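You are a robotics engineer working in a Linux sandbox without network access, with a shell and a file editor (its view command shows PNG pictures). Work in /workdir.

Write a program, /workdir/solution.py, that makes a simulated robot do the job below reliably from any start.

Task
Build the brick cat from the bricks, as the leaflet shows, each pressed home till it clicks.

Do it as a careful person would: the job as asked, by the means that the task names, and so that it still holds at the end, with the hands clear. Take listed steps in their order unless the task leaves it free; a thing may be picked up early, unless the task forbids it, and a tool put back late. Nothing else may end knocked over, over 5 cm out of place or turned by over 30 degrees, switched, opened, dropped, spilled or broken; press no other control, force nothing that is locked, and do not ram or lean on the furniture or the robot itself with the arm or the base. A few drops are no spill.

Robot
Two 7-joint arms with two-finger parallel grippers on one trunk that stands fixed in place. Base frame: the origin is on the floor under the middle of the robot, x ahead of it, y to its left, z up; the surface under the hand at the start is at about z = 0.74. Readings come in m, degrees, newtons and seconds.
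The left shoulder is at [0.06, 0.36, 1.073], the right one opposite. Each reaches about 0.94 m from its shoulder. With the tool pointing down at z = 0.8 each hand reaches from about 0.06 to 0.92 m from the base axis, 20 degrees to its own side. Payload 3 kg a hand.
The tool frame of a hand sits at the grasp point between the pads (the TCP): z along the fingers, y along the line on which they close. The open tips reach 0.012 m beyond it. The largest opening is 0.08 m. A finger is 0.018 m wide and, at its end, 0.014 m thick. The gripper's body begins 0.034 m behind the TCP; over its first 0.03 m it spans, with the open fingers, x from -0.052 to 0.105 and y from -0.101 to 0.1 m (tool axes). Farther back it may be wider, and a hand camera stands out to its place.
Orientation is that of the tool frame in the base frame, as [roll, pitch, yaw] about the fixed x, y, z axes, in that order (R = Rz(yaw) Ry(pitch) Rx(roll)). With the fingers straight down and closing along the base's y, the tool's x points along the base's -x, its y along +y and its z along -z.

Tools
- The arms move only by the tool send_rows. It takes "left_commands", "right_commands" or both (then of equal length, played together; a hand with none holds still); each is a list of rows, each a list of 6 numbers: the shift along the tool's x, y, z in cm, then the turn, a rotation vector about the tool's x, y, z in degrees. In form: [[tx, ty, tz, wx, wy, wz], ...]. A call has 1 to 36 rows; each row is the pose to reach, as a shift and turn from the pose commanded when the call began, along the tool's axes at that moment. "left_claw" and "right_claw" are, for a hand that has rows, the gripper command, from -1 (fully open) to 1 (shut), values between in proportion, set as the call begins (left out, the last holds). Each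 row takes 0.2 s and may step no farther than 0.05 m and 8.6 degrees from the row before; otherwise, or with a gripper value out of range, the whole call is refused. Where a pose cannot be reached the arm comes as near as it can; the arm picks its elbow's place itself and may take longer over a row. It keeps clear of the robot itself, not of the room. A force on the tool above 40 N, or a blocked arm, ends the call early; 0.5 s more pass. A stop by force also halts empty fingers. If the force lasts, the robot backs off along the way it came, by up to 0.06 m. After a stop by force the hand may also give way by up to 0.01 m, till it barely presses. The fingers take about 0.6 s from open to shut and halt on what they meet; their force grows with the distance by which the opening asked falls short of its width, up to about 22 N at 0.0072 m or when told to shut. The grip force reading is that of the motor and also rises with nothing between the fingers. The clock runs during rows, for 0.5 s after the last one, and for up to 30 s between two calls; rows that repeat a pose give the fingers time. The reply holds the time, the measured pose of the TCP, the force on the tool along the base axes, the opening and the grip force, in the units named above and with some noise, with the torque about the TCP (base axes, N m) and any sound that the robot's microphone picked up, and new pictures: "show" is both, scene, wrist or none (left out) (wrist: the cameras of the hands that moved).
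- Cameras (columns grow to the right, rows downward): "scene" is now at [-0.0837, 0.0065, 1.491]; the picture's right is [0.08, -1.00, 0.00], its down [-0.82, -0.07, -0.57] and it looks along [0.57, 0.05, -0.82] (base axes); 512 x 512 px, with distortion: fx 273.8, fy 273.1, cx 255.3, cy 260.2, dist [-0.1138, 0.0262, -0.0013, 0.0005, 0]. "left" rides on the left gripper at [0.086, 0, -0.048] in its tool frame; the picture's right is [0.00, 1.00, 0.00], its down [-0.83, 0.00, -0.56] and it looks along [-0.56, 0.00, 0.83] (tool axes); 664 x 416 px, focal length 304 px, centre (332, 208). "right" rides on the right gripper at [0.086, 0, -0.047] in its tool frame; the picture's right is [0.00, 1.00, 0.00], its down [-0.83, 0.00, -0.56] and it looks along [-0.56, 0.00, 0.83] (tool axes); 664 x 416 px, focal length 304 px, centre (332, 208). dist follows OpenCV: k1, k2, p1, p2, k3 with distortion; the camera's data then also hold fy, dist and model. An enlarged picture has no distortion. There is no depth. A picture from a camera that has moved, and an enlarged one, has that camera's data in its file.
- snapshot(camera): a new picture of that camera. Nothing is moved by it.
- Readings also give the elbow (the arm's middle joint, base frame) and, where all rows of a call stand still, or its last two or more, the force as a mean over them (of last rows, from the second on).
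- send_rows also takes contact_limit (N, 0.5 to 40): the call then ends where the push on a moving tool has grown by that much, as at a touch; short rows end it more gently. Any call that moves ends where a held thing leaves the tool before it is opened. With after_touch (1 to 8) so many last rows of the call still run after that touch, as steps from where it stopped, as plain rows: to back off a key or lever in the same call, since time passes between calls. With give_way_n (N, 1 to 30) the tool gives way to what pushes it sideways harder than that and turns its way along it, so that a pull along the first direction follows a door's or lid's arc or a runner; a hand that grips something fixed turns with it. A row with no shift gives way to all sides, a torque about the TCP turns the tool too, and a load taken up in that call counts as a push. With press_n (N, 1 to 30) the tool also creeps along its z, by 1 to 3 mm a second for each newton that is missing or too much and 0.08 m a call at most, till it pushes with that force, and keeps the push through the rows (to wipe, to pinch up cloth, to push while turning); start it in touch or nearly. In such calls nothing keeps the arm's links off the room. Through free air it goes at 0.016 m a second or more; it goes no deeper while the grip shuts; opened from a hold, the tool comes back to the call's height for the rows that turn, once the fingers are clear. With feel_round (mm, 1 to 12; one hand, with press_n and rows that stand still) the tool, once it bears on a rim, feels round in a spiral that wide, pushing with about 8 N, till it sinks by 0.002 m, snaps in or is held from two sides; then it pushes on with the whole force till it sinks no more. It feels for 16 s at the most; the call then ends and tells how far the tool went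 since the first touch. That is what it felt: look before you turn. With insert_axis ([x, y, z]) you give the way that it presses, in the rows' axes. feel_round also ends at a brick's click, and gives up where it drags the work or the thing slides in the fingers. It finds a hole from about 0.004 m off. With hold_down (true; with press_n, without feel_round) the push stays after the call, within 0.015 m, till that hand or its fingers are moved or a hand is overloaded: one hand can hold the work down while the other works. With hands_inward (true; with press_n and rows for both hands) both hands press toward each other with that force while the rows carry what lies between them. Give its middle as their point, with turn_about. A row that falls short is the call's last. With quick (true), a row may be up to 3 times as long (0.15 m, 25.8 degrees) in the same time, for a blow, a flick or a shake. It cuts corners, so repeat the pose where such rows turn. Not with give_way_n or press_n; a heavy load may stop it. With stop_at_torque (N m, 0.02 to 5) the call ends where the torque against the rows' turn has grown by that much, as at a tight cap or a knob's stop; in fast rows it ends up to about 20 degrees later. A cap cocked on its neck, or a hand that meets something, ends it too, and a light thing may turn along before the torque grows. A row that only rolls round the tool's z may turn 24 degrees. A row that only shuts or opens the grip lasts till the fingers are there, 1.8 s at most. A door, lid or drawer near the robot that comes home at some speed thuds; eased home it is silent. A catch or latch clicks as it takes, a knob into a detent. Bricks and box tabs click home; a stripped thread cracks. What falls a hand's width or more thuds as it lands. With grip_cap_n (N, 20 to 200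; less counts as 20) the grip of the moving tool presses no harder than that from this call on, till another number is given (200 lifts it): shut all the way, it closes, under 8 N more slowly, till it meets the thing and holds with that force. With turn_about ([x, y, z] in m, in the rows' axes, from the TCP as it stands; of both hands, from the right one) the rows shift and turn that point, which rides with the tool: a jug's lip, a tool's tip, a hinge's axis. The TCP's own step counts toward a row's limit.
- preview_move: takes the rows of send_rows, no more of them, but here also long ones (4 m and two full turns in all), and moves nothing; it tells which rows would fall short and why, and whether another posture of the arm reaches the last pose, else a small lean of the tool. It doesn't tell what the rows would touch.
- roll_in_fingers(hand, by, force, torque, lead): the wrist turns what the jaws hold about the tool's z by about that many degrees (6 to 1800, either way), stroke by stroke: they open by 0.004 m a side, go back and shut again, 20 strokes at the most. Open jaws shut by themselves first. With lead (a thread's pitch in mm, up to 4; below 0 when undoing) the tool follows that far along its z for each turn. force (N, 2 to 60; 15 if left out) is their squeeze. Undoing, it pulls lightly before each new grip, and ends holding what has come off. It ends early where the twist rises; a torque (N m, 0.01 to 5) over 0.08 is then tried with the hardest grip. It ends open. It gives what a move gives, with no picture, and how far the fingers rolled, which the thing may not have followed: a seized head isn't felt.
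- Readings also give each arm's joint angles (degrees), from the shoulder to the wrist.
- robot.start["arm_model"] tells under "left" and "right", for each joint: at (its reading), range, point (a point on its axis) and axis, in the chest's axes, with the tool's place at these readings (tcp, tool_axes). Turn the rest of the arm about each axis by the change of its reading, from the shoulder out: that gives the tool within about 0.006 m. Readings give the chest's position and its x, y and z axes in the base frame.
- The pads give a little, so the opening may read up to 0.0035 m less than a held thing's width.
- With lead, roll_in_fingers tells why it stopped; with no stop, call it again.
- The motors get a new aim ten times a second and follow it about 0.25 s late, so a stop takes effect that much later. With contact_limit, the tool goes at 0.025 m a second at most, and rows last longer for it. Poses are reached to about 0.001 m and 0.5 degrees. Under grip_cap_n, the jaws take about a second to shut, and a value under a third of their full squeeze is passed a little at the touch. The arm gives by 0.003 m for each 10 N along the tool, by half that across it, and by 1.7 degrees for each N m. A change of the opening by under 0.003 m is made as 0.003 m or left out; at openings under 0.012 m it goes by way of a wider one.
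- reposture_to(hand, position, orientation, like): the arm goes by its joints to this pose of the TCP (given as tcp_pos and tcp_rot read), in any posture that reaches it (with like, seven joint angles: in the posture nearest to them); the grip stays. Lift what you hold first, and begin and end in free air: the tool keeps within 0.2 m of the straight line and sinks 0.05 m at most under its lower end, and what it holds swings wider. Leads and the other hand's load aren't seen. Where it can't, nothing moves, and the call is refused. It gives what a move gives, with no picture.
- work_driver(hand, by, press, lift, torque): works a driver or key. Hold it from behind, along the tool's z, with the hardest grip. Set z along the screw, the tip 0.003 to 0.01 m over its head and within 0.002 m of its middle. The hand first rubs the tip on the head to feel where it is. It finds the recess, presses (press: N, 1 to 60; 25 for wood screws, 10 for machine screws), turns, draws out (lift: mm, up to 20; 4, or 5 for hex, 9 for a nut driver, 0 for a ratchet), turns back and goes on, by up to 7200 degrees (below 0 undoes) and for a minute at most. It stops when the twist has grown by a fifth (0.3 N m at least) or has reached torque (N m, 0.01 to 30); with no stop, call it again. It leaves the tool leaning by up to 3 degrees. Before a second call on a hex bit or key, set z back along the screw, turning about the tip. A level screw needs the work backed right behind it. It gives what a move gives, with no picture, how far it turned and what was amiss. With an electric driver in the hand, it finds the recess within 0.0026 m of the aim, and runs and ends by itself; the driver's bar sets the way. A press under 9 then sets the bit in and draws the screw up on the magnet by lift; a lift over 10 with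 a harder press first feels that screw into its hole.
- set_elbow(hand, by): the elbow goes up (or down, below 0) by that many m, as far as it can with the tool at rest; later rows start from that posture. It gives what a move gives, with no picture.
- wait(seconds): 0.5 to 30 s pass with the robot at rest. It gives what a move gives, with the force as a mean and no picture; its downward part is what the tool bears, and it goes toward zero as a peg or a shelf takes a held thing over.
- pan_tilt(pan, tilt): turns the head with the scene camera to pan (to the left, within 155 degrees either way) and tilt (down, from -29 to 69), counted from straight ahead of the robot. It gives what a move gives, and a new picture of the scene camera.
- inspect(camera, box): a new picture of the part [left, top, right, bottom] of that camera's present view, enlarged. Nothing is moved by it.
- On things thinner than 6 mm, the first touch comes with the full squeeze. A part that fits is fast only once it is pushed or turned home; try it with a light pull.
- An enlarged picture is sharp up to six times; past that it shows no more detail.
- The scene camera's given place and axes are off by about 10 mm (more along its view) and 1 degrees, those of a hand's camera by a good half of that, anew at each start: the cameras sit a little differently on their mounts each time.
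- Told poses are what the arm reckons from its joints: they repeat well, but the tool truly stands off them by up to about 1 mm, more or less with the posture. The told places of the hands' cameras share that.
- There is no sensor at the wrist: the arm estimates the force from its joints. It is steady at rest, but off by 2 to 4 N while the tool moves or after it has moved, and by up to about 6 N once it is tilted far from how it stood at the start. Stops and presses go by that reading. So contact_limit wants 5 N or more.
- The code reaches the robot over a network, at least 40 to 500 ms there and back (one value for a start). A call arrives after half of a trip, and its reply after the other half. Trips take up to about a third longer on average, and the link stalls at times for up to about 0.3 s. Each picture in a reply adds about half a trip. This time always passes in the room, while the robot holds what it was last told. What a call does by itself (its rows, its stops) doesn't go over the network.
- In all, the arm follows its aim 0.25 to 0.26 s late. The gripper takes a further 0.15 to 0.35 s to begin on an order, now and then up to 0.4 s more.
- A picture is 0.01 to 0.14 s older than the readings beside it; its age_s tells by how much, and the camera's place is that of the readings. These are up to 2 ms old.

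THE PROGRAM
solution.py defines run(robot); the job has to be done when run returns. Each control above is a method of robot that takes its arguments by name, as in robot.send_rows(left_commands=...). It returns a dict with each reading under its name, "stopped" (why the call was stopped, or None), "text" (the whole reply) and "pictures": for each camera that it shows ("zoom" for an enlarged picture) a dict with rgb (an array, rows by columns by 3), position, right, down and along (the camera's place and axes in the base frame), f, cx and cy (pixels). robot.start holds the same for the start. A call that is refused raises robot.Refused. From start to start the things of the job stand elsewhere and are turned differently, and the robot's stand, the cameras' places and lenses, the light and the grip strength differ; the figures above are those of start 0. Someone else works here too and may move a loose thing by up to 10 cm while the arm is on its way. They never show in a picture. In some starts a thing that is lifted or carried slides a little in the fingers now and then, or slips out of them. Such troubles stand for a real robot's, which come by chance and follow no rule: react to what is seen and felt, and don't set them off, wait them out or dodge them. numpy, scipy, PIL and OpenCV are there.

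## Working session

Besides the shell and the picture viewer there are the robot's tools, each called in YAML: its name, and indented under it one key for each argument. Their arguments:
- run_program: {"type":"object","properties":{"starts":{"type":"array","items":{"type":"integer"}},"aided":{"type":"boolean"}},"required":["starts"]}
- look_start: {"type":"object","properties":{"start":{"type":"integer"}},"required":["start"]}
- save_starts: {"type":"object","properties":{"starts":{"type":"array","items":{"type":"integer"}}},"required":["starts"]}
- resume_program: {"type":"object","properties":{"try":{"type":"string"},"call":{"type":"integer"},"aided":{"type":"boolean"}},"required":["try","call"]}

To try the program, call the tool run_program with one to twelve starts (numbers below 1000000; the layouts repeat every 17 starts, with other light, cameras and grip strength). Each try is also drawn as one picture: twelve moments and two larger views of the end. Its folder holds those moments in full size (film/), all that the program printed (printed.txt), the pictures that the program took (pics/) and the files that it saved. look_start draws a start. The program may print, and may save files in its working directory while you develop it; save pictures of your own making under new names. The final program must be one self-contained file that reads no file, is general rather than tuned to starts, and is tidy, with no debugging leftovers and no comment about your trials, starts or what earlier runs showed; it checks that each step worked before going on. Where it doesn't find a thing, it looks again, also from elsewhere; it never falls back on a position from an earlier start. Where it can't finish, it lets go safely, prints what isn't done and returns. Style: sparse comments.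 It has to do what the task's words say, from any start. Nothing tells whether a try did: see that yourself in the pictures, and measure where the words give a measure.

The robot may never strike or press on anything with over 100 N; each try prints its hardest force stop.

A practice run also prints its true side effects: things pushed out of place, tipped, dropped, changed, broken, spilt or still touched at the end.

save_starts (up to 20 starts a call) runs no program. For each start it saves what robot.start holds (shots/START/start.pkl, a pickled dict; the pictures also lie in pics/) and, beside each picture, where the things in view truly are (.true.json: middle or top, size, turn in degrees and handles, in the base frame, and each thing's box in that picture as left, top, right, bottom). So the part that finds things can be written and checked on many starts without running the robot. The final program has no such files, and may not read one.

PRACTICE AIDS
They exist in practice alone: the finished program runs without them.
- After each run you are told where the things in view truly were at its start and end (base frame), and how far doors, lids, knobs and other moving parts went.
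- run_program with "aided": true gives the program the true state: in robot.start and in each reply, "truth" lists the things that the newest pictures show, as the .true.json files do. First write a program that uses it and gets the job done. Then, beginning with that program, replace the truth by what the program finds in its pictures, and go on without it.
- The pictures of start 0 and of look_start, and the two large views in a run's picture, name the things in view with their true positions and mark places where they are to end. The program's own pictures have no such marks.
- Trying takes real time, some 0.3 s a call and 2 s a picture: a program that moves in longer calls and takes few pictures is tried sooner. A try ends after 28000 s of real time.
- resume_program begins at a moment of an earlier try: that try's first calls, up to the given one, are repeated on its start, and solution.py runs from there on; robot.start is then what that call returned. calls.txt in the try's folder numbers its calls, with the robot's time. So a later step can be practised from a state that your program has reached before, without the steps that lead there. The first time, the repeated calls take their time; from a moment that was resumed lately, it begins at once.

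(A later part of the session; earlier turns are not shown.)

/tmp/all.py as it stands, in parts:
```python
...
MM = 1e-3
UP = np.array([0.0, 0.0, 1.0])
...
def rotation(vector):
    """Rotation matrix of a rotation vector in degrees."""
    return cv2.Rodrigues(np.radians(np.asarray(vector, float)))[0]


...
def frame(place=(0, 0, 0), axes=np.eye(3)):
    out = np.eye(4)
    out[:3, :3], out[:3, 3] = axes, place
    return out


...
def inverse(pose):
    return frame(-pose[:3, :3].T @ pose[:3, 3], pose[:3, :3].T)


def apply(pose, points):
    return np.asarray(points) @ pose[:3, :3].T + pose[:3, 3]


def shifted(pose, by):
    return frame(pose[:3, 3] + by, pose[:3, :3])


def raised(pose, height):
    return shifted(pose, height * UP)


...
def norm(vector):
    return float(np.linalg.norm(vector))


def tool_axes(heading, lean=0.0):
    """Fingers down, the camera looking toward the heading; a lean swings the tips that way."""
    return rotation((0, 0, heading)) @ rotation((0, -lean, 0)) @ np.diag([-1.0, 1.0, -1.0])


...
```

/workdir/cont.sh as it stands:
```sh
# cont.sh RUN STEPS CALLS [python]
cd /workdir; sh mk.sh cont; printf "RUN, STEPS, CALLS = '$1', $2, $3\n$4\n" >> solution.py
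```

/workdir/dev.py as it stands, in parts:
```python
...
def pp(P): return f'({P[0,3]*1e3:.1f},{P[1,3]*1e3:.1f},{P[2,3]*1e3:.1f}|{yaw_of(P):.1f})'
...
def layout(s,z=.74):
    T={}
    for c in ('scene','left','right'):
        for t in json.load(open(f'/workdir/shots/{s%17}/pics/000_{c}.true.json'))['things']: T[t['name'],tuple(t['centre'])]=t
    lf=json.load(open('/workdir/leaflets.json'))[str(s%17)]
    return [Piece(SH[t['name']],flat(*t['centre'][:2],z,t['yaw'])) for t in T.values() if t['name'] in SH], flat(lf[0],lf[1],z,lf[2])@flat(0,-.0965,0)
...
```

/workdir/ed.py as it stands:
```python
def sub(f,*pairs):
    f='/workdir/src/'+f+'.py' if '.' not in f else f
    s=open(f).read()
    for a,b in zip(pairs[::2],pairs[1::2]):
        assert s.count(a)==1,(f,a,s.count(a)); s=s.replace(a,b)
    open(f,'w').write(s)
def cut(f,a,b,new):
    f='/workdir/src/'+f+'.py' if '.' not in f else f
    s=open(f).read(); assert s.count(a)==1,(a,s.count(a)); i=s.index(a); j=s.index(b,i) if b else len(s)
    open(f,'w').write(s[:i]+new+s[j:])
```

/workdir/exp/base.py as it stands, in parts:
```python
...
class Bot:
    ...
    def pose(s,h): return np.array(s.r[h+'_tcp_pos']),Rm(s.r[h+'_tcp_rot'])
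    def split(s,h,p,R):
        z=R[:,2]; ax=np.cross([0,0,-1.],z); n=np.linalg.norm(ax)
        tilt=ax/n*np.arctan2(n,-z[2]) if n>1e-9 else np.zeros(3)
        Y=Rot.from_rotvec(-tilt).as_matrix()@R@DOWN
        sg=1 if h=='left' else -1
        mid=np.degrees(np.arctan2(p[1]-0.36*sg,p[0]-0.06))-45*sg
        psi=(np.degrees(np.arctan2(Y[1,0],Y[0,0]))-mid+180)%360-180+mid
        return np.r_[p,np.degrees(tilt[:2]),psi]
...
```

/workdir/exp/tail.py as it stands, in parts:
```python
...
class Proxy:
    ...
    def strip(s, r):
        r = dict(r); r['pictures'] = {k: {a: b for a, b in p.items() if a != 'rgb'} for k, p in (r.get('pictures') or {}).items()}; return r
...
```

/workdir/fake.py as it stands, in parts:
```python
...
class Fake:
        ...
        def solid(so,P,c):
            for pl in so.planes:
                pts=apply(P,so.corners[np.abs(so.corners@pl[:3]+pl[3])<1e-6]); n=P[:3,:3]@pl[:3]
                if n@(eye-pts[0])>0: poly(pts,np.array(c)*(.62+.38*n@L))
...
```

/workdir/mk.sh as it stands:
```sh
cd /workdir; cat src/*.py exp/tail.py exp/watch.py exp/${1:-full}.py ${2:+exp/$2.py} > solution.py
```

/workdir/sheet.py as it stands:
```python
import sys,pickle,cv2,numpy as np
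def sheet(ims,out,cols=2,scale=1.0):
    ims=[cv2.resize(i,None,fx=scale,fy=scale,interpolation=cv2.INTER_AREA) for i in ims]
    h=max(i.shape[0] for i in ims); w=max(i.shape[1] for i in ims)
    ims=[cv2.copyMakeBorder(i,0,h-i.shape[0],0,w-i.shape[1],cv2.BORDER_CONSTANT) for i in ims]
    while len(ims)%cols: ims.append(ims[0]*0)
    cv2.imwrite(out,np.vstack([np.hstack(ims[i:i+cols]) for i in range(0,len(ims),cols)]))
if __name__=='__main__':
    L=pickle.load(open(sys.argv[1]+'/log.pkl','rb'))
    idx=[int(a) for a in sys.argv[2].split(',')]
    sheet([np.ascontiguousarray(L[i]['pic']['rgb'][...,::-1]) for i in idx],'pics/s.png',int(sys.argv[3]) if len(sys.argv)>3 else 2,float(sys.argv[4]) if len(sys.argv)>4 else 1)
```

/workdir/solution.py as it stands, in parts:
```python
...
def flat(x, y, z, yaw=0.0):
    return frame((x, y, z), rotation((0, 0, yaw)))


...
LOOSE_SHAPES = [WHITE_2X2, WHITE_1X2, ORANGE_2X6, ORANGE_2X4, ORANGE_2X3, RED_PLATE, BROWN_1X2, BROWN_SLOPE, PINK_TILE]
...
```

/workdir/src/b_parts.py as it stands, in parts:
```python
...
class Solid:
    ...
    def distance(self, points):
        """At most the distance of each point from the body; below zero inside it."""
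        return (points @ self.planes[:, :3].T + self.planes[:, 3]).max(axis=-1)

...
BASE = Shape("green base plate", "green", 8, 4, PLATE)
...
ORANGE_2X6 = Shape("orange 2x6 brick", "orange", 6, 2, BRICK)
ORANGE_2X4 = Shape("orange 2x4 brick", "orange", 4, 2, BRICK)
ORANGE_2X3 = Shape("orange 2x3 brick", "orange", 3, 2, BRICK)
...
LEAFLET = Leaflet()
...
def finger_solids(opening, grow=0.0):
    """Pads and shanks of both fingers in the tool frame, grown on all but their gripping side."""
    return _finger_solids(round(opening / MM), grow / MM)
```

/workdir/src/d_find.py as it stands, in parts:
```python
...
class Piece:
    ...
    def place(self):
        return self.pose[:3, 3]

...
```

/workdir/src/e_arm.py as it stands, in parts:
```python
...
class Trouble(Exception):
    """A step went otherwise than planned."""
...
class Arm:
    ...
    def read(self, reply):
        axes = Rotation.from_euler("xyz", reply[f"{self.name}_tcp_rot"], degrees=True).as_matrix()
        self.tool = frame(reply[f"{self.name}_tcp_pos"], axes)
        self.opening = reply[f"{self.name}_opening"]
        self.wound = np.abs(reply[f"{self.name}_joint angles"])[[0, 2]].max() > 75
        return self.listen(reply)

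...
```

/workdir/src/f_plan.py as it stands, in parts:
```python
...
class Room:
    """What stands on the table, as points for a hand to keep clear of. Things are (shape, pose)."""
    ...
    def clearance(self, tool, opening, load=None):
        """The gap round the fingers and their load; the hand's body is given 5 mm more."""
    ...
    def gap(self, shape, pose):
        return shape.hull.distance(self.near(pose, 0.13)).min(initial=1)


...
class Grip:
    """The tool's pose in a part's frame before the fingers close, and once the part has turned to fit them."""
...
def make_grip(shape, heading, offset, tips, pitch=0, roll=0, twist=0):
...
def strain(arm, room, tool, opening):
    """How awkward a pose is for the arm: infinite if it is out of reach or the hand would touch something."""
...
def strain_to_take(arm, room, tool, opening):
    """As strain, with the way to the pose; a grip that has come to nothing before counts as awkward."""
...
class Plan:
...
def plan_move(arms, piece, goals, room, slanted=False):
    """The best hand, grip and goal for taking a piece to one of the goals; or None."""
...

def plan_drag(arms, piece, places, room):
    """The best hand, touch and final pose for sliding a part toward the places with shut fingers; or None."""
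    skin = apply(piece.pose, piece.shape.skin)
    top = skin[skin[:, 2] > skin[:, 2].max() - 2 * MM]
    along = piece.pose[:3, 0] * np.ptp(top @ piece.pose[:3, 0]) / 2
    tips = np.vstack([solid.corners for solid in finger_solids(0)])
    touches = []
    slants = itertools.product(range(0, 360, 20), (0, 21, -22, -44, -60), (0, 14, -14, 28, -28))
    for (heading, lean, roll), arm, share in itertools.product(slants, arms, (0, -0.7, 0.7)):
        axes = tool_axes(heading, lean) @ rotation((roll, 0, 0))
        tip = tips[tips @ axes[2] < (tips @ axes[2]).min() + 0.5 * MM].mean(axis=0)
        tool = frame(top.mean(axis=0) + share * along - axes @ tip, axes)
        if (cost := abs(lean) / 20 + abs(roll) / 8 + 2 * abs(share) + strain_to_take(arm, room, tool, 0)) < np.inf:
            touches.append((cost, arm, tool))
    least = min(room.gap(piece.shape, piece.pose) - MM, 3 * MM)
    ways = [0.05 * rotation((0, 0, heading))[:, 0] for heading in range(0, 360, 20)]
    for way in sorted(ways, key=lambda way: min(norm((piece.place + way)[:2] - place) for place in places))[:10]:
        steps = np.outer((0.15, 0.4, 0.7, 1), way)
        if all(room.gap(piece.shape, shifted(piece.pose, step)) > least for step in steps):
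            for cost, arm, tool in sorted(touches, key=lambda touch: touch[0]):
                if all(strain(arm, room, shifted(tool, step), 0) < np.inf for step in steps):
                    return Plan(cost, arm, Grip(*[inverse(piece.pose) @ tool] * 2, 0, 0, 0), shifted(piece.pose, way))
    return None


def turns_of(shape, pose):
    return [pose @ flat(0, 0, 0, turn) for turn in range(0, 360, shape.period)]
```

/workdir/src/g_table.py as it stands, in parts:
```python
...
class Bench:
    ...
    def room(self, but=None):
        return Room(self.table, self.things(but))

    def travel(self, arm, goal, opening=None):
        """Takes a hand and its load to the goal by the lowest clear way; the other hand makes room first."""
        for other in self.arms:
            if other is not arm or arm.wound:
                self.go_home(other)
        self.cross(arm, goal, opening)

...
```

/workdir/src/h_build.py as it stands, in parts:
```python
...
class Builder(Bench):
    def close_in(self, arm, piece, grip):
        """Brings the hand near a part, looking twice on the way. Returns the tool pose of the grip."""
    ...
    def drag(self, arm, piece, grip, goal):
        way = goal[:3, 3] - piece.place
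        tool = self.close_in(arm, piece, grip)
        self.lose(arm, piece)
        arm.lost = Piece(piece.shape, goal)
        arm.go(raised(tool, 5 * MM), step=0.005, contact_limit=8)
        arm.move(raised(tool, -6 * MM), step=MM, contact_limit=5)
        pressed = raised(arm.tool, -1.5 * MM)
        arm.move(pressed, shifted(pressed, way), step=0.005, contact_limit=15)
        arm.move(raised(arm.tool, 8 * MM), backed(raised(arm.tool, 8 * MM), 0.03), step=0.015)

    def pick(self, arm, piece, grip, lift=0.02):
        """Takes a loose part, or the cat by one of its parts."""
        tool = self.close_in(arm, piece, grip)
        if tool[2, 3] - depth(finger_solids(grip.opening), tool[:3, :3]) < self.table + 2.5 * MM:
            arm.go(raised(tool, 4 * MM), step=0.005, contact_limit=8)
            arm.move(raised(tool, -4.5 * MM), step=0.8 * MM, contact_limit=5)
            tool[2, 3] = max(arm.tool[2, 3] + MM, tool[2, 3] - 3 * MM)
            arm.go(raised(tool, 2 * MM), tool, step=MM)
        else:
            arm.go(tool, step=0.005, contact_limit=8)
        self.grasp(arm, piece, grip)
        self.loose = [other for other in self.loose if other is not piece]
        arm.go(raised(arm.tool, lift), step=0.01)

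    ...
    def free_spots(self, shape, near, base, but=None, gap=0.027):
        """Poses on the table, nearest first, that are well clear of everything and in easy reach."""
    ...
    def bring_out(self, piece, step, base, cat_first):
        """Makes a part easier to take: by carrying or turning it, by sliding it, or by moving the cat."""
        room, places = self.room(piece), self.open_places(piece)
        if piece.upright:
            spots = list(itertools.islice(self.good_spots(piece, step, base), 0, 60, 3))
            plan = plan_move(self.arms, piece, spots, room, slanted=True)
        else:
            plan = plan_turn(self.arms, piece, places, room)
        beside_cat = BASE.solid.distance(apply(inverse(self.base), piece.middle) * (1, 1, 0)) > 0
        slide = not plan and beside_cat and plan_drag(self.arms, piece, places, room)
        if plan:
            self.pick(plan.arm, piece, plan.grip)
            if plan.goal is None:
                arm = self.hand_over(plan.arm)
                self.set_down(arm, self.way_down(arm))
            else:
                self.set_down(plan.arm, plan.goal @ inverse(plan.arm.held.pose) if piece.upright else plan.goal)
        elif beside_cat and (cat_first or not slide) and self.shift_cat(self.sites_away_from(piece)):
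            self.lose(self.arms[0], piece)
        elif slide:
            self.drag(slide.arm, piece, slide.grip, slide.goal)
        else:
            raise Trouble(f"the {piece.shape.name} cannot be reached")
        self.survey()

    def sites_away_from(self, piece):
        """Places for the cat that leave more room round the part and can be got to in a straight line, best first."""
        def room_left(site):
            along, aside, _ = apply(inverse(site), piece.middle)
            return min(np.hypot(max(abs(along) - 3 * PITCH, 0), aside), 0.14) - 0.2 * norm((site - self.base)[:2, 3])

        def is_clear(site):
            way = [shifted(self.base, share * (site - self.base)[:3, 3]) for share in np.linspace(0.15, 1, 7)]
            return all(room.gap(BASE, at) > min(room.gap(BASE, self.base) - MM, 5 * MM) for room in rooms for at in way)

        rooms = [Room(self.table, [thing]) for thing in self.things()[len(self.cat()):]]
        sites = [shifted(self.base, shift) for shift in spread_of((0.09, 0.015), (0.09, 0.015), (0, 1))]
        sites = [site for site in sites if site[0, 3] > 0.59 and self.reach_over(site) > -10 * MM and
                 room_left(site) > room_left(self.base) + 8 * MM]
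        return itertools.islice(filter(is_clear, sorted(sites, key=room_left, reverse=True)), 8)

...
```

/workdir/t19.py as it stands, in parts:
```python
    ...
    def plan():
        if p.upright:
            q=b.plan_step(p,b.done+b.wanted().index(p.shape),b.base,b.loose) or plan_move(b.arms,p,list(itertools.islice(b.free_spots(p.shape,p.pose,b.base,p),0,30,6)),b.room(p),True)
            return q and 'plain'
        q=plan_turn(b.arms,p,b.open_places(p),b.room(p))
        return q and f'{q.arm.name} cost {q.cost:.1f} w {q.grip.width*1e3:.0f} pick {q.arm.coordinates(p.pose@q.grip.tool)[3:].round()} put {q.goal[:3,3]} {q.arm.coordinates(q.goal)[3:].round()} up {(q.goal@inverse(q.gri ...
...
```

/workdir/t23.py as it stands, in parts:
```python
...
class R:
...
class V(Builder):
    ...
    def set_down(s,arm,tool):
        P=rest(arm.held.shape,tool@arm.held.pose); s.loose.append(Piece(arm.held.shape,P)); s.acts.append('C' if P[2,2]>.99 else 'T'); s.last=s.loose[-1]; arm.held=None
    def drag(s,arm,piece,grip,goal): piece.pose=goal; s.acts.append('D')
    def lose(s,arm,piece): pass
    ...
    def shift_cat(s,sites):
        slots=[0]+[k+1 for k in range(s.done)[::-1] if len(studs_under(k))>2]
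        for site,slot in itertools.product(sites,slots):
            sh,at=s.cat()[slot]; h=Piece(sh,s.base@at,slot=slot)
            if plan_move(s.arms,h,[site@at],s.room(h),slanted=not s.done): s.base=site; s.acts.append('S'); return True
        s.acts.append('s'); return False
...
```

```bash
cd /workdir && cat > t30.py <<'EOF'
import glob,re,numpy as np
pat=re.compile(r'([a-z][a-z0-9 ]+?) \(([-\d.]+),([-\d.]+),([-\d.]+)\|([-\d.]+)\)')
for f in sorted(glob.glob('runs/0[23]*/log.txt')):
    L=open(f).read().split('\n'); last=None; ev=None
    for l in L:
        if ' survey ' in l and 'TROUBLE' not in l:
            cur=[(m[1].strip(),np.array([float(m[i]) for i in (2,3,5)])) for m in pat.finditer(l.split('s ',1)[1])]
            if ev and last:
                name=ev[1]
                a=[p for n,p in last if n==name]; b=[p for n,p in cur if n==name]
                gone=[p for p in a if all(np.linalg.norm((p-q)[:2])>6 for q in b)]; new=[p for p in b if all(np.linalg.norm((p-q)[:2])>6 for q in a)]
                for q in new:
                    if gone:
                        p=min(gone,key=lambda p:np.linalg.norm((p-q)[:2])); d=(q-p)
                        print(f[5:-8],ev[0],name,p[:2].round(),'->',q[:2].round(),'d',round(np.linalg.norm(d[:2])),'dir',round(np.degrees(np.arctan2(d[1],d[0]))),'yaw',round(d[2]))
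            ev=None; last=cur
        m=re.match(r'(\[\d+\]) work TROUBLE the (.*) (has moved|is no longer)',l)
        if m: ev=(m[1],m[2])
EOF
python t30.py
```

```text
020_start103 [124] white 2x2 brick [788. -29.] -> [843.  47.] d 94 dir 54 yaw 73
020_start118 [136] orange 2x6 brick [837. -62.] -> [ 581. -227.] d 304 dir -147 yaw 5
023_start204 [150] orange 2x6 brick [ 787. -196.] -> [ 764. -276.] d 83 dir -106 yaw 1
025_start311 [364] pink tile [ 578. -173.] -> [ 592. -239.] d 67 dir -78 yaw 2
025_start312 [232] orange 2x6 brick [ 487. -106.] -> [510. -95.] d 25 dir 27 yaw -4
025_start312 [325] orange 2x6 brick [510. -95.] -> [478. -96.] d 32 dir -178 yaw 2
025_start312 [416] orange 2x6 brick [478. -96.] -> [487.  73.] d 169 dir 87 yaw -178
025_start312 [604] orange 2x6 brick [488.  79.] -> [510. -94.] d 174 dir -83 yaw -1
025_start312 [696] orange 2x6 brick [510. -94.] -> [486. -93.] d 23 dir 179 yaw 4
025_start314 [58] white 2x2 brick [710. 100.] -> [798. 135.] d 95 dir 22 yaw -8
025_start315 [57] orange 2x6 brick [ 841. -160.] -> [ 906. -188.] d 71 dir -24 yaw -9
025_start316 [156] orange 2x6 brick [ 801. -133.] -> [808. -56.] d 77 dir 85 yaw -3
027_start401 [292] brown 1x2 brick [645. -15.] -> [725. -77.] d 101 dir -37 yaw -112
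027_start402 [324] brown 1x2 brick [ 639. -157.] -> [607. -91.] d 73 dir 116 yaw -170
027_start402 [483] orange 2x4 brick [701. -27.] -> [685. -33.] d 17 dir -160 yaw 0
027_start404 [76] brown sloped brick [770. 188.] -> [822. 198.] d 52 dir 11 yaw 33
027_start405 [233] orange 2x6 brick [ 780. -280.] -> [ 785. -284.] d 6 dir -40 yaw 0
027_start405 [262] orange 2x4 brick [ 782. -145.] -> [ 776. -148.] d 7 dir -161 yaw 9
027_start406 [291] orange 2x3 brick [700. 360.] -> [672. 291.] d 74 dir -112 yaw -1
027_start409 [87] white 2x2 brick [789. -30.] -> [814.  36.] d 70 dir 69 yaw 74
027_start411 [347] orange 2x3 brick [680. 120.] -> [756.  73.] d 89 dir -32 yaw -171
027_start412 [49] white 2x2 brick [805. -30.] -> [ 793. -107.] d 78 dir -99 yaw 101
029_start414 [60] orange 2x3 brick [834. 157.] -> [840. 107.] d 51 dir -83 yaw -184
029_start417 [49] orange 2x6 brick [ 841. -159.] -> [ 797. -221.] d 76 dir -125 yaw -189
029_start419 [66] orange 2x6 brick [819. -87.] -> [ 793. -156.] d 73 dir -110 yaw 20
029_start419 [225] orange 2x4 brick [674.  45.] -> [678.  30.] d 16 dir -77 yaw 0
029_start420 [223] brown 1x2 brick [ 580. -123.] -> [ 547. -173.] d 60 dir -123 yaw -181
029_start422 [163] orange 2x6 brick [ 760. -280.] -> [ 767. -283.] d 8 dir -21 yaw -2
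031_start426 [76] orange 2x3 brick [882. 297.] -> [965. 356.] d 102 dir 36 yaw 0
031_start434 [214] orange 2x4 brick [701. -73.] -> [698. -57.] d 16 dir 101 yaw 0
031_start436 [52] white 2x2 brick [818.  90.] -> [883. 128.] d 76 dir 30 yaw 9
```

```bash
cd /workdir && cat t23.py; cat dev.py; head -c 600 leaflets.json
```

```text
# virtual execution of prepare() on random displaced / fallen parts
from dev import *
r0=Run('025_start311')
class R:
    start=r0.calls[0][2]
    def snapshot(s,camera): return {'pictures':{camera:r0.calls[1 if camera=='left' else 2][2]['pictures'][camera]}}
def rest(shape,P):
    pl=shape.hull.planes; com=shape.middle; down=-P[2,:3]
    t=np.where(pl[:,:3]@down>1e-6,-(pl[:,:3]@com+pl[:,3])/np.maximum(pl[:,:3]@down,1e-6),9); n=pl[t.argmin(),:3]
    if not shape.sloped: n=np.eye(3)[np.abs(n).argmax()]*np.sign(n[np.abs(n).argmax()])
    A=Rotation.align_vectors([-UP],[P[:3,:3]@n])[0].as_matrix()@P[:3,:3]; m=apply(P,com); Q=frame(m-A@com,A); Q[2,3]=.74+depth([shape.hull],A); return Q
class V(Builder):
    def pick(s,arm,piece,grip,lift=0):
        arm.held=Piece(piece.shape,squared(piece.shape,inverse(grip.closed)),slot=piece.slot); s.loose=[q for q in s.loose if q is not piece]
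    def set_down(s,arm,tool):
        P=rest(arm.held.shape,tool@arm.held.pose); s.loose.append(Piece(arm.held.shape,P)); s.acts.append('C' if P[2,2]>.99 else 'T'); s.last=s.loose[-1]; arm.held=None
    def drag(s,arm,piece,grip,goal): piece.pose=goal; s.acts.append('D')
    def lose(s,arm,piece): pass
    def survey(s): pass
    def shift_cat(s,sites):
        slots=[0]+[k+1 for k in range(s.done)[::-1] if len(studs_under(k))>2]
        for site,slot in itertools.product(sites,slots):
            sh,at=s.cat()[slot]; h=Piece(sh,s.base@at,slot=slot)
            if plan_move(s.arms,h,[site@at],s.room(h),slanted=not s.done): s.base=site; s.acts.append('S'); return True
        s.acts.append('s'); return False
mode=sys.argv[1]
for seed in range(int(sys.argv[2]),int(sys.argv[3])):
    rng=np.random.default_rng(seed); b=V(R()); b.acts=[]; pieces,b.leaflet=layout(seed%17); base=[p for p in pieces if p.shape is BASE][0]; b.base=base.pose; b.loose=[p for p in pieces if p is not base]; t=time.time()
    try:
        if mode=='far':
            for _ in range(999):
                p=b.loose[rng.integers(13)]; a=rng.uniform(0,7); P=flat(*p.place[:2]+rng.uniform(.06,.09)*np.array([np.cos(a),np.sin(a)]),.74,yaw_of(p.pose)+rng.normal(0,12))
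                rr=min(norm(P[:2,3]-a.shoulder[:2]) for a in b.arms)
                if b.room(p).gap(p.shape,P)>.008 and .8<rr<.875 and P[0,3]>.55: break
            p.pose=P; tag=f'r {rr:.3f} {pp(P)}'
        else:
            b.prepare(); b.done=int(rng.integers(0,13))
            for k in range(b.done): b.loose.remove(b.next_piece(CAT[k][0],b.loose))
            p=b.next_piece(CAT[b.done][0],b.loose); b.acts=[]
            for _ in range(999):
                A=Rotation.random(random_state=rng).as_matrix() if rng.random()<.7 else rotation((0,0,rng.uniform(0,360)))
                P=rest(p.shape,frame(b.base[:3,3]+np.r_[rng.normal(0,.06,2),0],A))
                if b.room(p).gap(p.shape,P)>.001 and not Piece(p.shape,P).overlaps(Piece(BASE,b.base),0) and P[0,3]>.53: break
            p.pose=P; tag=f'done {b.done} rel {(apply(inverse(b.base),apply(P,p.shape.middle))/MM).round()} up {P[2,:3].round(1)}'
        b.prepare(); res='ok' if not b.in_the_way(b.base) else 'STUCK'
    except Trouble as e: res='FAIL '+str(e)
    print(seed,p.shape.name,tag,''.join(b.acts),res,f'{time.time()-t:.0f}s',flush=True)
import pickle,glob,sys,time,json,os
exec(''.join(open(f).read() for f in sorted(glob.glob('/workdir/src/*.py'))))
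from sheet import sheet
np.set_printoptions(precision=2,suppress=True,linewidth=170)
def pp(P): return f'({P[0,3]*1e3:.1f},{P[1,3]*1e3:.1f},{P[2,3]*1e3:.1f}|{yaw_of(P):.1f})'
SN={s.name:s for s in LOOSE_SHAPES+[BASE]}
def draw(view,items,k=1,gain=1.0):
    im=cv2.resize(np.clip(view.rgb[...,::-1]*gain,0,255).astype(np.uint8),None,fx=k,fy=k,interpolation=cv2.INTER_CUBIC)
    for j,(s,pose) in enumerate(items):
        for u,v in view.project(apply(pose,s.points)): cv2.circle(im,(int(((u+.5)*k-.5)*16),int(((v+.5)*k-.5)*16)),12,[(255,0,255),(0,255,255),(255,255,0)][j%3],-1,cv2.LINE_AA,4)
    return im
def wire(im,view,solids,at,col=(0,255,0)):
    for s in solids:
        for a,b in s.edges(): cv2.line(im,*[tuple(int(q) for q in view.project(apply(at,z))) for z in (a,b)],col)
class Run:
    def __init__(s,name):
        s.dir=glob.glob(f'/workdir/runs/{name}')[0]; d=pickle.load(open(s.dir+'/log.pkl','rb')); s.calls,s.states=d['calls'],d['states']; s.first=min(s.calls)
    def state(s,n=1e9): return s.states[max([k for k in s.states if k<=n] or [min(s.states)])]
    def reading(s,n):
        while 'left_tcp_pos' not in s.calls[n][2]: n-=1
        return s.calls[n][2]
    def tool(s,n,h): r=s.reading(n); return frame(r[h+'_tcp_pos'],Rotation.from_euler('xyz',r[h+'_tcp_rot'],degrees=True).as_matrix())
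    def picture(s,n):
        (k,p),=s.calls[n][2]['pictures'].items(); fs=sorted(glob.glob(s.dir+'/pics/*.png'),key=lambda f:int(os.path.basename(f).split('_')[0])); f=fs[s.pics().index(n)-len(s.pics())]; assert k in os.path.basename(f)
        return dict(p,rgb=cv2.imread(f)[...,::-1])
    def view(s,n,nominal=False):
        h=s.calls[n][1]['camera']; p=s.picture(n); T=s.tool(n,h)
        return View(p,T,inverse(T)@told_camera(p) if nominal or not s.states else s.state(n)['mounts'][list(SIDE).index(h)],s.reading(n)[h+'_opening'])
    def pics(s,kind=None): return [n for n,c in s.calls.items() if c[0] in ((kind,) if kind else ('snapshot','inspect'))]
SH={'green base plate':BASE,'white two-by-two brick':WHITE_2X2,'white one-by-two brick':WHITE_1X2,'orange two-by-six brick':ORANGE_2X6,'orange two-by-four brick':ORANGE_2X4,'orange two-by-three brick':ORANGE_2X3,'red two-by-two building plate':RED_PLATE,'brown one-by-two brick':BROWN_1X2,'brown one-by-two sloped brick':BROWN_SLOPE,'pink one-by-two building tile':PINK_TILE}
def layout(s,z=.74):
    T={}
    for c in ('scene','left','right'):
        for t in json.load(open(f'/workdir/shots/{s%17}/pics/000_{c}.true.json'))['things']: T[t['name'],tuple(t['centre'])]=t
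    lf=json.load(open('/workdir/leaflets.json'))[str(s%17)]
    return [Piece(SH[t['name']],flat(*t['centre'][:2],z,t['yaw'])) for t in T.values() if t['name'] in SH], flat(lf[0],lf[1],z,lf[2])@flat(0,-.0965,0)
def overlay(v,base,done,held,size=(900,564)):
    im=cv2.resize(np.clip(v.rgb[...,::-1]*(110/max(v.rgb.mean(),60)),0,255).astype(np.uint8),size,interpolation=cv2.INTER_CUBIC); k=size[0]/v.size[0]
    hp=[(SN[held[0]],v.tool@held[1])] if held else []
    for body,pose,bl,col in [(alone(BASE)+CAT[:done],base,hp,(255,0,255))]+[(alone(s),p,[],(0,255,255)) for s,p in hp]:
        for u,w in v.project(apply(pose,Sighting(v,body,pose,bl).points)): cv2.circle(im,(int(((u+.5)*k-.5)*16),int(((w+.5)*k-.5)*16)),14,col,-1,cv2.LINE_AA,4)
    return im
def builder_at(name,n):
    g={}; exec(open('/workdir/exp/tail.py').read().split('STATES = {}')[0],globals())
    r=Run(name)
    class R:
        start=r.calls[0][2]
        def snapshot(s,camera): return {'pictures':{camera:r.calls[1 if camera=='left' else 2][2]['pictures'][camera]}}
    b=Builder(R()); restore(b,r.state(n))
    for a in b.arms: a.tool=r.tool(n,a.name); a.opening=r.reading(n)[a.name+'_opening']
    return r,b
{"1": [0.967, 0.018, -99.0], "3": [0.978, -0.079, -76.0], "7": [0.992, -0.067, -73.0], "13": [0.933, -0.072, -85.0], "15": [1.006, -0.039, -106.0], "16": [1.047, -0.011, -106.0], "11": [1.085, -0.121, -93], "0": [1.04, 0.02, -81.5], "2": [1.058, 0, -90], "4": [0.972, 0, -90], "5": [1.006, 0, -90], "6": [0.99, 0, -90], "8": [1.031, 0.134, -86], "9": [1.022, 0.047, -86], "10": [0.998, 0, -90], "12": [0.931, 0, -90], "14": [1.02, 0.004, -97]}
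```

```bash
cd /workdir && cat > /tmp/e.py <<'EOF'
from ed import *
cut('f_plan', 'def plan_drag(', 'def turns_of', '''def touches(arm, piece, room, load):
    """The tool poses, with their costs, at which the shut fingers or else their load bear on a part from above."""
    skin = apply(piece.pose, piece.shape.skin)
    top = skin[skin[:, 2] > skin[:, 2].max() - 2 * MM]
    along = 0.35 * piece.pose[:3, 0] * np.ptp(top @ piece.pose[:3, 0])
    nearest = 0.8 * (min(top, key=lambda point: norm(point - arm.shoulder)) - top.mean(axis=0))
    tips = apply(load.pose, load.shape.solid.corners) if load else np.vstack([tip.corners for tip in finger_solids(0)])
    for heading, lean, roll in itertools.product(range(0, 360, 20), (0, 21, -22, -33, -44, -60), (0, 14, -14, 28, -28)):
        axes = tool_axes(heading, lean) @ rotation((roll, 0, 0))
        tip = tips[tips @ axes[2] < (tips @ axes[2]).min() + 0.5 * MM].mean(axis=0)
        for cost, offset in ((0, 0), (1.4, along), (1.4, -along), (4, nearest)):
            tool = frame(top.mean(axis=0) + offset - axes @ tip, axes)
            cost += abs(lean) / 20 + abs(roll) / 8 + strain_to_take(arm, room, tool, 0)
            if cost < np.inf and (not load or room.clearance(tool, load.shape.size[1], load) > 2 * MM):
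                yield cost, arm, tool


def plan_drag(arms, piece, places, room, load=None):
    """The best hand, touch and final pose for sliding a part toward the places; or None."""
    choices = sorted((touch for arm in arms for touch in touches(arm, piece, room, load)), key=lambda touch: touch[0])
    least = min(room.gap(piece.shape, piece.pose) - MM, 3 * MM)
    ways = [0.05 * rotation((0, 0, heading))[:, 0] for heading in range(0, 360, 20)]
    for way in sorted(ways, key=lambda way: min(norm((piece.place + way)[:2] - place) for place in places))[:10]:
        steps = np.outer((0.15, 0.4, 0.7, 1), way)
        if all(room.gap(piece.shape, shifted(piece.pose, step)) > least for step in steps):
            for cost, arm, tool in choices:
                if all(strain(arm, room, shifted(tool, step), 0) < np.inf for step in steps):
                    return Plan(cost, arm, Grip(*[inverse(piece.pose) @ tool] * 2, 0, 0, 0), shifted(piece.pose, way))
    return None


def rake_grips(shape):
    """Grips at the very end of a long brick, which then stands out ahead of the leaning hand."""
    choices = itertools.product((-44, -36, -28), (0, 180))
    return [make_grip(shape, heading, shape.size[0] / 2 - 10 * MM, 3 * MM, pitch) for pitch, heading in choices]


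''')
sub('h_build', '''        way = goal[:3, 3] - piece.place
        tool = self.close_in(arm, piece, grip)
''', '''        way = goal[:3, 3] - piece.place
        if arm.held:
            tool = piece.pose @ grip.tool
            self.travel(arm, raised(tool, 0.025))
        else:
            tool = self.close_in(arm, piece, grip)
''', '''    def pick(self, arm, piece, grip, lift=0.02):''', '''    def rake(self, piece, places):
        """Draws a part that no finger gets to nearer with a long brick. Returns whether there was one to do it with."""
        for shape, other, arm in itertools.product((ORANGE_2X6, ORANGE_2X4, ORANGE_2X3), self.loose, self.arms):
            for grip in rake_grips(shape) if other.shape is shape and other.upright and other is not piece else ():
                if strain_to_take(arm, self.room(other), other.pose @ grip.tool, grip.opening) == np.inf:
                    continue
                if slide := plan_drag([arm], piece, places, self.room(piece), Piece(shape, inverse(grip.tool))):
                    self.pick(arm, other, grip)
                    self.drag(arm, piece, slide.grip, slide.goal)
                    self.watch_held(arm)
                    self.set_down(arm, other.pose @ inverse(arm.held.pose))
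                    return True
        return False

    def pick(self, arm, piece, grip, lift=0.02):''',
'''        elif beside_cat and (cat_first or not slide) and self.shift_cat(self.sites_away_from(piece)):''',
'''        elif beside_cat and (cat_first or not slide) and self.shift_cat(self.sites_away_from(piece)):''',
'''        else:
            raise Trouble(f"the {piece.shape.name} cannot be reached")''',
'''        elif not (beside_cat and self.rake(piece, places)):
            raise Trouble(f"the {piece.shape.name} cannot be reached")''')
sub('t23.py', '''    def lose(s,arm,piece): pass''', '''    def lose(s,arm,piece): pass
    def watch_held(s,arm): s.acts.append('R')''',
'''                if b.room(p).gap(p.shape,P)>.008 and .8<rr<.875 and P[0,3]>.55: break''',
'''                if b.room(p).gap(p.shape,P)>.008 and .85<rr and P[0,3]>.55: break''', 'rng.uniform(.06,.09)', 'rng.uniform(.05,.1)')
EOF
PYTHONPATH=. python /tmp/e.py; (OMP_NUM_THREADS=1 timeout 560 python t23.py far 0 34 > /tmp/far0.txt 2>&1 &  OMP_NUM_THREADS=1 timeout 560 python t23.py far 34 68 > /tmp/far1.txt 2>&1; wait); cat /tmp/far0.txt /tmp/far1.txt
```

```text
0 orange 2x3 brick r 0.856 (915.5,346.8,740.0|93.0) CS ok 18s
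1 orange 2x3 brick r 0.911 (966.8,274.2,740.0|104.2) CCs FAIL the orange 2x3 brick cannot be reached 35s
2 orange 2x3 brick r 0.935 (993.7,303.0,740.0|55.9) CsDRCsDCCC ok 68s
3 orange 2x3 brick r 0.856 (915.5,322.2,740.0|123.7) CC ok 28s
4 orange 2x3 brick r 0.868 (920.9,246.0,740.0|93.8) CCsDCCCS ok 69s
5 orange 2x3 brick r 0.861 (915.3,261.0,740.0|63.0) C ok 16s
6 orange 2x6 brick r 0.852 (849.2,-39.8,740.0|75.2) C ok 6s
7 orange 2x3 brick r 0.908 (956.3,214.7,740.0|118.2) DCS ok 29s
8 orange 2x6 brick r 0.885 (873.7,-12.5,740.0|84.1) CDCCCS ok 43s
9 orange 2x3 brick r 0.884 (944.3,344.5,740.0|96.3) CDC ok 27s
10 white 2x2 brick r 0.859 (915.2,285.0,740.0|66.9) CCCCC ok 54s
11 white 2x2 brick r 0.879 (882.4,50.5,740.0|76.6) CCC ok 25s
12 orange 2x3 brick r 0.885 (941.0,281.1,740.0|109.7) CCsDDCS ok 68s
13 orange 2x3 brick r 0.907 (958.4,235.3,740.0|49.0) CDCC ok 41s
34 orange 2x3 brick r 0.859 (917.0,299.8,740.0|82.2) CS ok 17s
35 orange 2x3 brick r 0.891 (946.2,272.3,740.0|110.0) CCsDCC ok 61s
36 orange 2x6 brick r 0.854 (868.0,-83.5,740.0|91.3) DCCCCC ok 50s
37 orange 2x3 brick r 0.907 (964.1,287.6,740.0|109.2) DCC ok 42s
38 orange 2x3 brick r 0.855 (912.5,296.6,740.0|115.1) CCCCCS ok 57s
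39 orange 2x3 brick r 0.858 (914.2,284.3,740.0|85.4) C ok 15s
40 orange 2x3 brick r 0.898 (929.8,137.5,740.0|87.5) Cs FAIL the orange 2x3 brick cannot be reached 21s
41 orange 2x3 brick r 0.908 (963.7,274.1,740.0|105.5) sDRCCS ok 33s
42 orange 2x6 brick r 0.860 (845.1,-9.7,740.0|88.4) CCCCS ok 38s
43 white 2x2 brick r 0.858 (853.5,34.6,740.0|113.6) CCC ok 30s
44 orange 2x3 brick r 0.902 (961.0,330.2,740.0|86.1) CDCCC ok 50s
45 white 2x2 brick r 0.854 (838.5,9.7,740.0|82.5) CCC ok 28s
46 orange 2x3 brick r 0.921 (976.2,265.4,740.0|97.6) CCs FAIL the orange 2x3 brick cannot be reached 37s
47 orange 2x3 brick r 0.880 (937.7,291.9,740.0|69.4) CDCC ok 42s
```

```bash
cd /workdir && cat > exp/fromlog.py <<'EOF'
import re
def loose_from_log(b, n):
    l = [l for l in open(f'/workdir/runs/{RUN}/log.txt') if l.startswith(f'[{n}] survey')][0]
    S = {s.name: s for s in LOOSE_SHAPES}
    b.loose = [Piece(S[m[1].strip()], flat(float(m[2]) * MM, float(m[3]) * MM, b.table, float(m[5])), .9, tone=.2 if 'brown' in m[1] else -.2)
               for m in re.finditer(r'([a-z][a-z0-9 ]+?) \(([-\d.]+),([-\d.]+),([-\d.]+)\|([-\d.]+)\)', l.split('s ', 1)[1])]
    for a in b.arms: a.held = None
EOF
sh cont.sh 031_start426 0 130 "$(cat exp/fromlog.py | sed 's/\\/\\\\/g; s/%/%%/g')
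def tweak(b): loose_from_log(b, 98)
_pd = plan_drag
ONCE = []
def plan_drag(arms, piece, places, room, load=None):
    if load or ONCE:
        ONCE.append(1); return _pd(arms, piece, places, room, load)
"; tail -16 solution.py; sed -n 95,102p runs/031_start426/calls.txt | cut -c1-150
```

```text
    harness(robot, job, n)
RUN, STEPS, CALLS = '031_start426', 0, 130
import re
def loose_from_log(b, n):
    l = [l for l in open(f'/workdir/runs/{RUN}/log.txt') if l.startswith(f'[{n}] survey')][0]
    S = {s.name: s for s in LOOSE_SHAPES}
    b.loose = [Piece(S[m[1].strip()], flat(float(m[2]) * MM, float(m[3]) * MM, b.table, float(m[5])), .9, tone=.2 if 'brown' in m[1] else -.2)
               for m in re.finditer(r'([a-z][a-z0-9 ]+?) \(([-\d.]+),([-\d.]+),([-\d.]+)\|([-\d.]+)\)', l.split('s ', 1)[1])]
    for a in b.arms: a.held = None
def tweak(b): loose_from_log(b, 98)
_pd = plan_drag
ONCE = []
def plan_drag(arms, piece, places, room, load=None):
    if load or ONCE:
        ONCE.append(1); return _pd(arms, piece, places, room, load)

95 269.8 s snapshot
96 276.1 s send_rows
97 276.4 s snapshot
98 280.2 s inspect
99 295.9 s send_rows
100 298.1 s send_rows
101 298.4 s snapshot
102 315.3 s send_rows
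```

resume_program:
  try: "031_start426"
  call: 100

```text
start 426: the program ran to its end; ended at 519 s after 59 calls; force stops 0; side effects: none; picture: runs/032_start426/film.png
truly, at the start (base frame, m): green base plate middle [0.692, -0.029, 0.745], turned -107.0 degrees; white two-by-two brick middle [0.788, -0.029, 0.752], turned 86.0 degrees; white two-by-two brick middle [0.68, 0.076, 0.752], turned 82.0 degrees; orange two-by-six brick middle [0.789, -0.233, 0.752], turned 98.0 degrees; orange two-by-four brick middle [0.787, -0.121, 0.752], turned 105.0 degrees; white two-by-two brick middle [0.762, 0.21, 0.752], turned 54.0 degrees; red two-by-two building plate middle [0.785, 0.271, 0.745], turned 93.0 degrees; brown one-by-two brick middle [0.732, -0.168, 0.752], turned 110.0 degrees; orange two-by-three brick middle [0.883, 0.296, 0.752], turned 117.0 degrees; white one-by-two brick middle [0.629, 0.328, 0.752], turned 93.0 degrees; orange two-by-four brick middle [0.712, 0.302, 0.752], turned -59.0 degrees; pink one-by-two building tile middle [0.565, -0.08, 0.743], turned -99.0 degrees; brown one-by-two sloped brick middle [0.592, 0.049, 0.752], turned 53.0 degrees; brown one-by-two sloped brick middle [0.708, 0.222, 0.752], turned 71.0 degrees
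truly, at the end (base frame, m): green base plate middle [0.692, -0.029, 0.745], turned -107.0 degrees; white two-by-two brick middle [0.661, -0.16, 0.752], turned 116.0 degrees; white two-by-two brick middle [0.68, 0.076, 0.752], turned 82.0 degrees; orange two-by-six brick middle [0.781, -0.26, 0.752], turned 98.0 degrees; orange two-by-four brick middle [0.787, -0.121, 0.752], turned 105.0 degrees; brown one-by-two brick middle [0.732, -0.168, 0.752], turned 110.0 degrees; orange two-by-three brick middle [0.78, 0.14, 0.752], turned 138.0 degrees; white one-by-two brick middle [0.629, 0.328, 0.752], turned 93.0 degrees; orange two-by-four brick middle [0.712, 0.302, 0.752], turned -59.0 degrees; pink one-by-two building tile middle [0.565, -0.08, 0.743], turned -99.0 degrees; brown one-by-two sloped brick middle [0.601, 0.12, 0.752], turned 56.0 degrees; leaflet middle [0.967, 0.018, 0.873], turned -99.0 degrees
Step 1: the orange 2x3 brick cannot be reached.
[104] plan_drag 0s None
[104] shift_cat 0s False (693.0,-29.0,740.4|-106.9)
[104] plan_drag 0s None
[104] plan_drag 0s None
[104] plan_drag 0s None
[104] prepare TROUBLE the orange 2x3 brick cannot be reached
[106] plan_drag 0s left cost 10.1 at [0.95 0.36 0.78 -0. -44. -180. ] to (926.3,324.1,740.4|117.5)
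[114] drag 44s done
[140] pick 22s left orange 2x3 brick (925.4,322.4,740.4|118.1) grip [0. 0. 23.12] [-2.64 -28.67 -198.18] op 0.054 held [-10.3 -0. 19.96]
[146] set_down 11s (779.8,140.0,762.8|-1.8)
[153] pick 20s left brown sloped brick (592.9,49.1,740.4|53.2) grip [-5. 0. 15.] [0. -0. 53.18] op 0.0152 held [-4.59 -0. 14.81]
[159] set_down 12s (597.3,116.3,755.2|-126.1)
```

```bash
cd /workdir && cat > t31.py <<'EOF'
from dev import *
exec(open('t23.py').read().split("mode=sys.argv")[0].split('from dev import *')[1])
for seed,P in ((1,flat(.964,.355,.74,117)),(1,flat(.9668,.2742,.74,104)),(40,flat(.9298,.1375,.74,87.5)),(46,flat(.9762,.2654,.74,97.6)),(2,flat(.9937,.303,.74,56))):
    b=V(R()); pieces,b.leaflet=layout(seed%17); base=[p for p in pieces if p.shape is BASE][0]; b.base=base.pose; b.loose=[p for p in pieces if p is not base]
    p=[q for q in b.loose if q.shape is ORANGE_2X3][0]; p.pose=P; arm=b.arms[0]; room=b.room(p)
    print(seed,pp(P),'in leaflet frame',apply(inverse(b.leaflet),p.place)/MM,'finger touches',len(list(touches(arm,p,room,None))))
    for shape in (ORANGE_2X6,ORANGE_2X4):
        for g in rake_grips(shape)[::2]:
            load=Piece(shape,inverse(g.tool)); T=list(touches(arm,p,room,load)); T0=list(touches(arm,p,Room(.74,[]),load))
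            ok=[(round(o.place[1],2),[strain_to_take(arm,b.room(o),o.pose@flat(0,0,0,t)@g.tool,g.opening)<np.inf for t in (0,180)]) for o in b.loose if o.shape is shape]
            print('  ',shape.name,round(np.degrees(np.arcsin(g.tool[0,2]))),len(T),len(T0),ok)
EOF
OMP_NUM_THREADS=1 python t31.py
```

```text
1 (964.0,355.0,740.0|117.0) in leaflet frame [-332.38   40.82    0.  ] finger touches 8
   orange 2x6 brick -44 110 166 [(np.float64(-0.23), [False, False])]
   orange 2x6 brick -36 82 119 [(np.float64(-0.23), [False, False])]
   orange 2x6 brick -28 57 79 [(np.float64(-0.23), [False, False])]
   orange 2x4 brick -44 75 110 [(np.float64(-0.12), [False, False]), (np.float64(0.3), [False, False])]
   orange 2x4 brick -36 61 89 [(np.float64(-0.12), [False, False]), (np.float64(0.3), [False, False])]
   orange 2x4 brick -28 27 41 [(np.float64(-0.12), [False, False]), (np.float64(0.3), [False, False])]
1 (966.8,274.2,740.0|104.0) in leaflet frame [-253.01   56.22    0.  ] finger touches 0
   orange 2x6 brick -44 66 153 [(np.float64(-0.23), [False, False])]
   orange 2x6 brick -36 44 109 [(np.float64(-0.23), [False, False])]
   orange 2x6 brick -28 28 68 [(np.float64(-0.23), [False, False])]
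   orange 2x4 brick -44 23 84 [(np.float64(-0.12), [False, False]), (np.float64(0.3), [False, False])]
   orange 2x4 brick -36 18 65 [(np.float64(-0.12), [False, False]), (np.float64(0.3), [False, False])]
   orange 2x4 brick -28 8 30 [(np.float64(-0.12), [False, False]), (np.float64(0.3), [False, False])]
40 (929.8,137.5,740.0|87.5) in leaflet frame [-137.5   36.3    0. ] finger touches 0
   orange 2x6 brick -44 0 181 [(np.float64(-0.13), [False, False])]
   orange 2x6 brick -36 0 129 [(np.float64(-0.13), [False, False])]
   orange 2x6 brick -28 0 90 [(np.float64(-0.13), [False, False])]
   orange 2x4 brick -44 0 126 [(np.float64(-0.25), [False, False]), (np.float64(0.32), [False, False])]
   orange 2x4 brick -36 0 105 [(np.float64(-0.25), [False, False]), (np.float64(0.32), [np.True_, True])]
   orange 2x4 brick -28 0 56 [(np.float64(-0.25), [False, False]), (np.float64(0.32), [True, True])]
46 (976.2,265.4,740.0|97.6) in leaflet frame [-265.4  141.7    0. ] finger touches 0
   orange 2x6 brick -44 8 122 [(np.float64(-0.19), [False, False])]
   orange 2x6 brick -36 4 93 [(np.float64(-0.19), [False, False])]
   orange 2x6 brick -28 1 56 [(np.float64(-0.19), [False, False])]
   orange 2x4 brick -44 0 52 [(np.float64(-0.22), [False, False]), (np.float64(0.27), [np.True_, False])]
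   orange 2x4 brick -36 0 38 [(np.float64(-0.22), [False, False]), (np.float64(0.27), [True, False])]
   orange 2x4 brick -28 0 11 [(np.float64(-0.22), [False, False]), (np.float64(0.27), [True, False])]
2 (993.7,303.0,740.0|56.0) in leaflet frame [-303.    32.2    0. ] finger touches 0
   orange 2x6 brick -44 88 89 [(np.float64(-0.12), [False, False])]
   orange 2x6 brick -36 67 67 [(np.float64(-0.12), [False, False])]
   orange 2x6 brick -28 39 39 [(np.float64(-0.12), [False, False])]
   orange 2x4 brick -44 17 19 [(np.float64(-0.14), [False, False]), (np.float64(0.14), [False, False])]
   orange 2x4 brick -36 13 13 [(np.float64(-0.14), [False, False]), (np.float64(0.14), [np.True_, False])]
   orange 2x4 brick -28 2 2 [(np.float64(-0.14), [False, False]), (np.float64(0.14), [np.True_, False])]
```

```bash
cd /workdir && cat > /tmp/e.py <<'EOF'
from ed import *
cut('h_build', '    def rake(self', '    def pick(self', '')
sub('h_build', '''    def sites_away_from(self, piece):''', '''    def rake(self, piece, places):
        """Draws a part that no finger gets to nearer with a long brick, or lays one ready. Returns whether it did."""
        bricks = [other for other in self.loose if other is not piece and other.upright and other.shape.size[0] > 0.06]
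        for brick, arm in itertools.product(sorted(bricks, key=lambda brick: norm(brick.place - piece.place)), self.arms):
            room, spots = self.room(brick), [brick.pose, *self.free_spots(brick.shape, brick.pose, self.base, brick)]
            for grip in rake_grips(brick.shape):
                slide = plan_drag([arm], piece, places, self.room(piece), Piece(brick.shape, inverse(grip.tool)))
                ready = [at for at in spots if slide and strain_to_take(arm, room, at @ grip.tool, grip.opening) < np.inf]
                if ready and ready[0] is brick.pose:
                    self.pick(arm, brick, grip)
                    self.drag(arm, piece, slide.grip, slide.goal)
                    self.watch_held(arm)
                    self.set_down(arm, brick.pose @ inverse(arm.held.pose))
                    return True
                if ready and (plan := plan_move(self.arms, brick, ready[:60:3], room)):
                    self.pick(plan.arm, brick, plan.grip)
                    self.set_down(plan.arm, plan.goal @ inverse(plan.arm.held.pose))
                    return True
        return False

    def sites_away_from(self, piece):''')
sub('t23.py', 'and .85<rr and', 'and .89<rr and LEAFLET.hull.distance(apply(inverse(b.leaflet),P[:3,3]+.01*UP))>0 and','range(999):\n                p=b','range(2999):\n                p=b')
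EOF
PYTHONPATH=. python /tmp/e.py; sh cont.sh 031_start426 0 130 "$(cat exp/fromlog.py | sed 's/\\/\\\\/g; s/%/%%/g')
def tweak(b): loose_from_log(b, 98)
_pd, _dr = plan_drag, Builder.drag
ONCE = []
def plan_drag(arms, piece, places, room, load=None):
    if load or ONCE: return _pd(arms, piece, places, room, load)
def drag(*a): ONCE.append(1); return _dr(*a)
Builder.drag = drag
"; (OMP_NUM_THREADS=1 timeout 1500 python t23.py far 0 17 > /tmp/far0.txt 2>&1 &  OMP_NUM_THREADS=1 timeout 1500 python t23.py far 34 51 > /tmp/far1.txt 2>&1 &) ; sleep 100; cat /tmp/far0.txt /tmp/far1.txt
```

```text
0 red 2x2 plate r 0.623 (675.5,261.9,740.0|67.4) S ok 4s
34 red 2x2 plate r 0.672 (731.8,332.8,740.0|91.1) s FAIL the red 2x2 plate cannot be reached 55s
```

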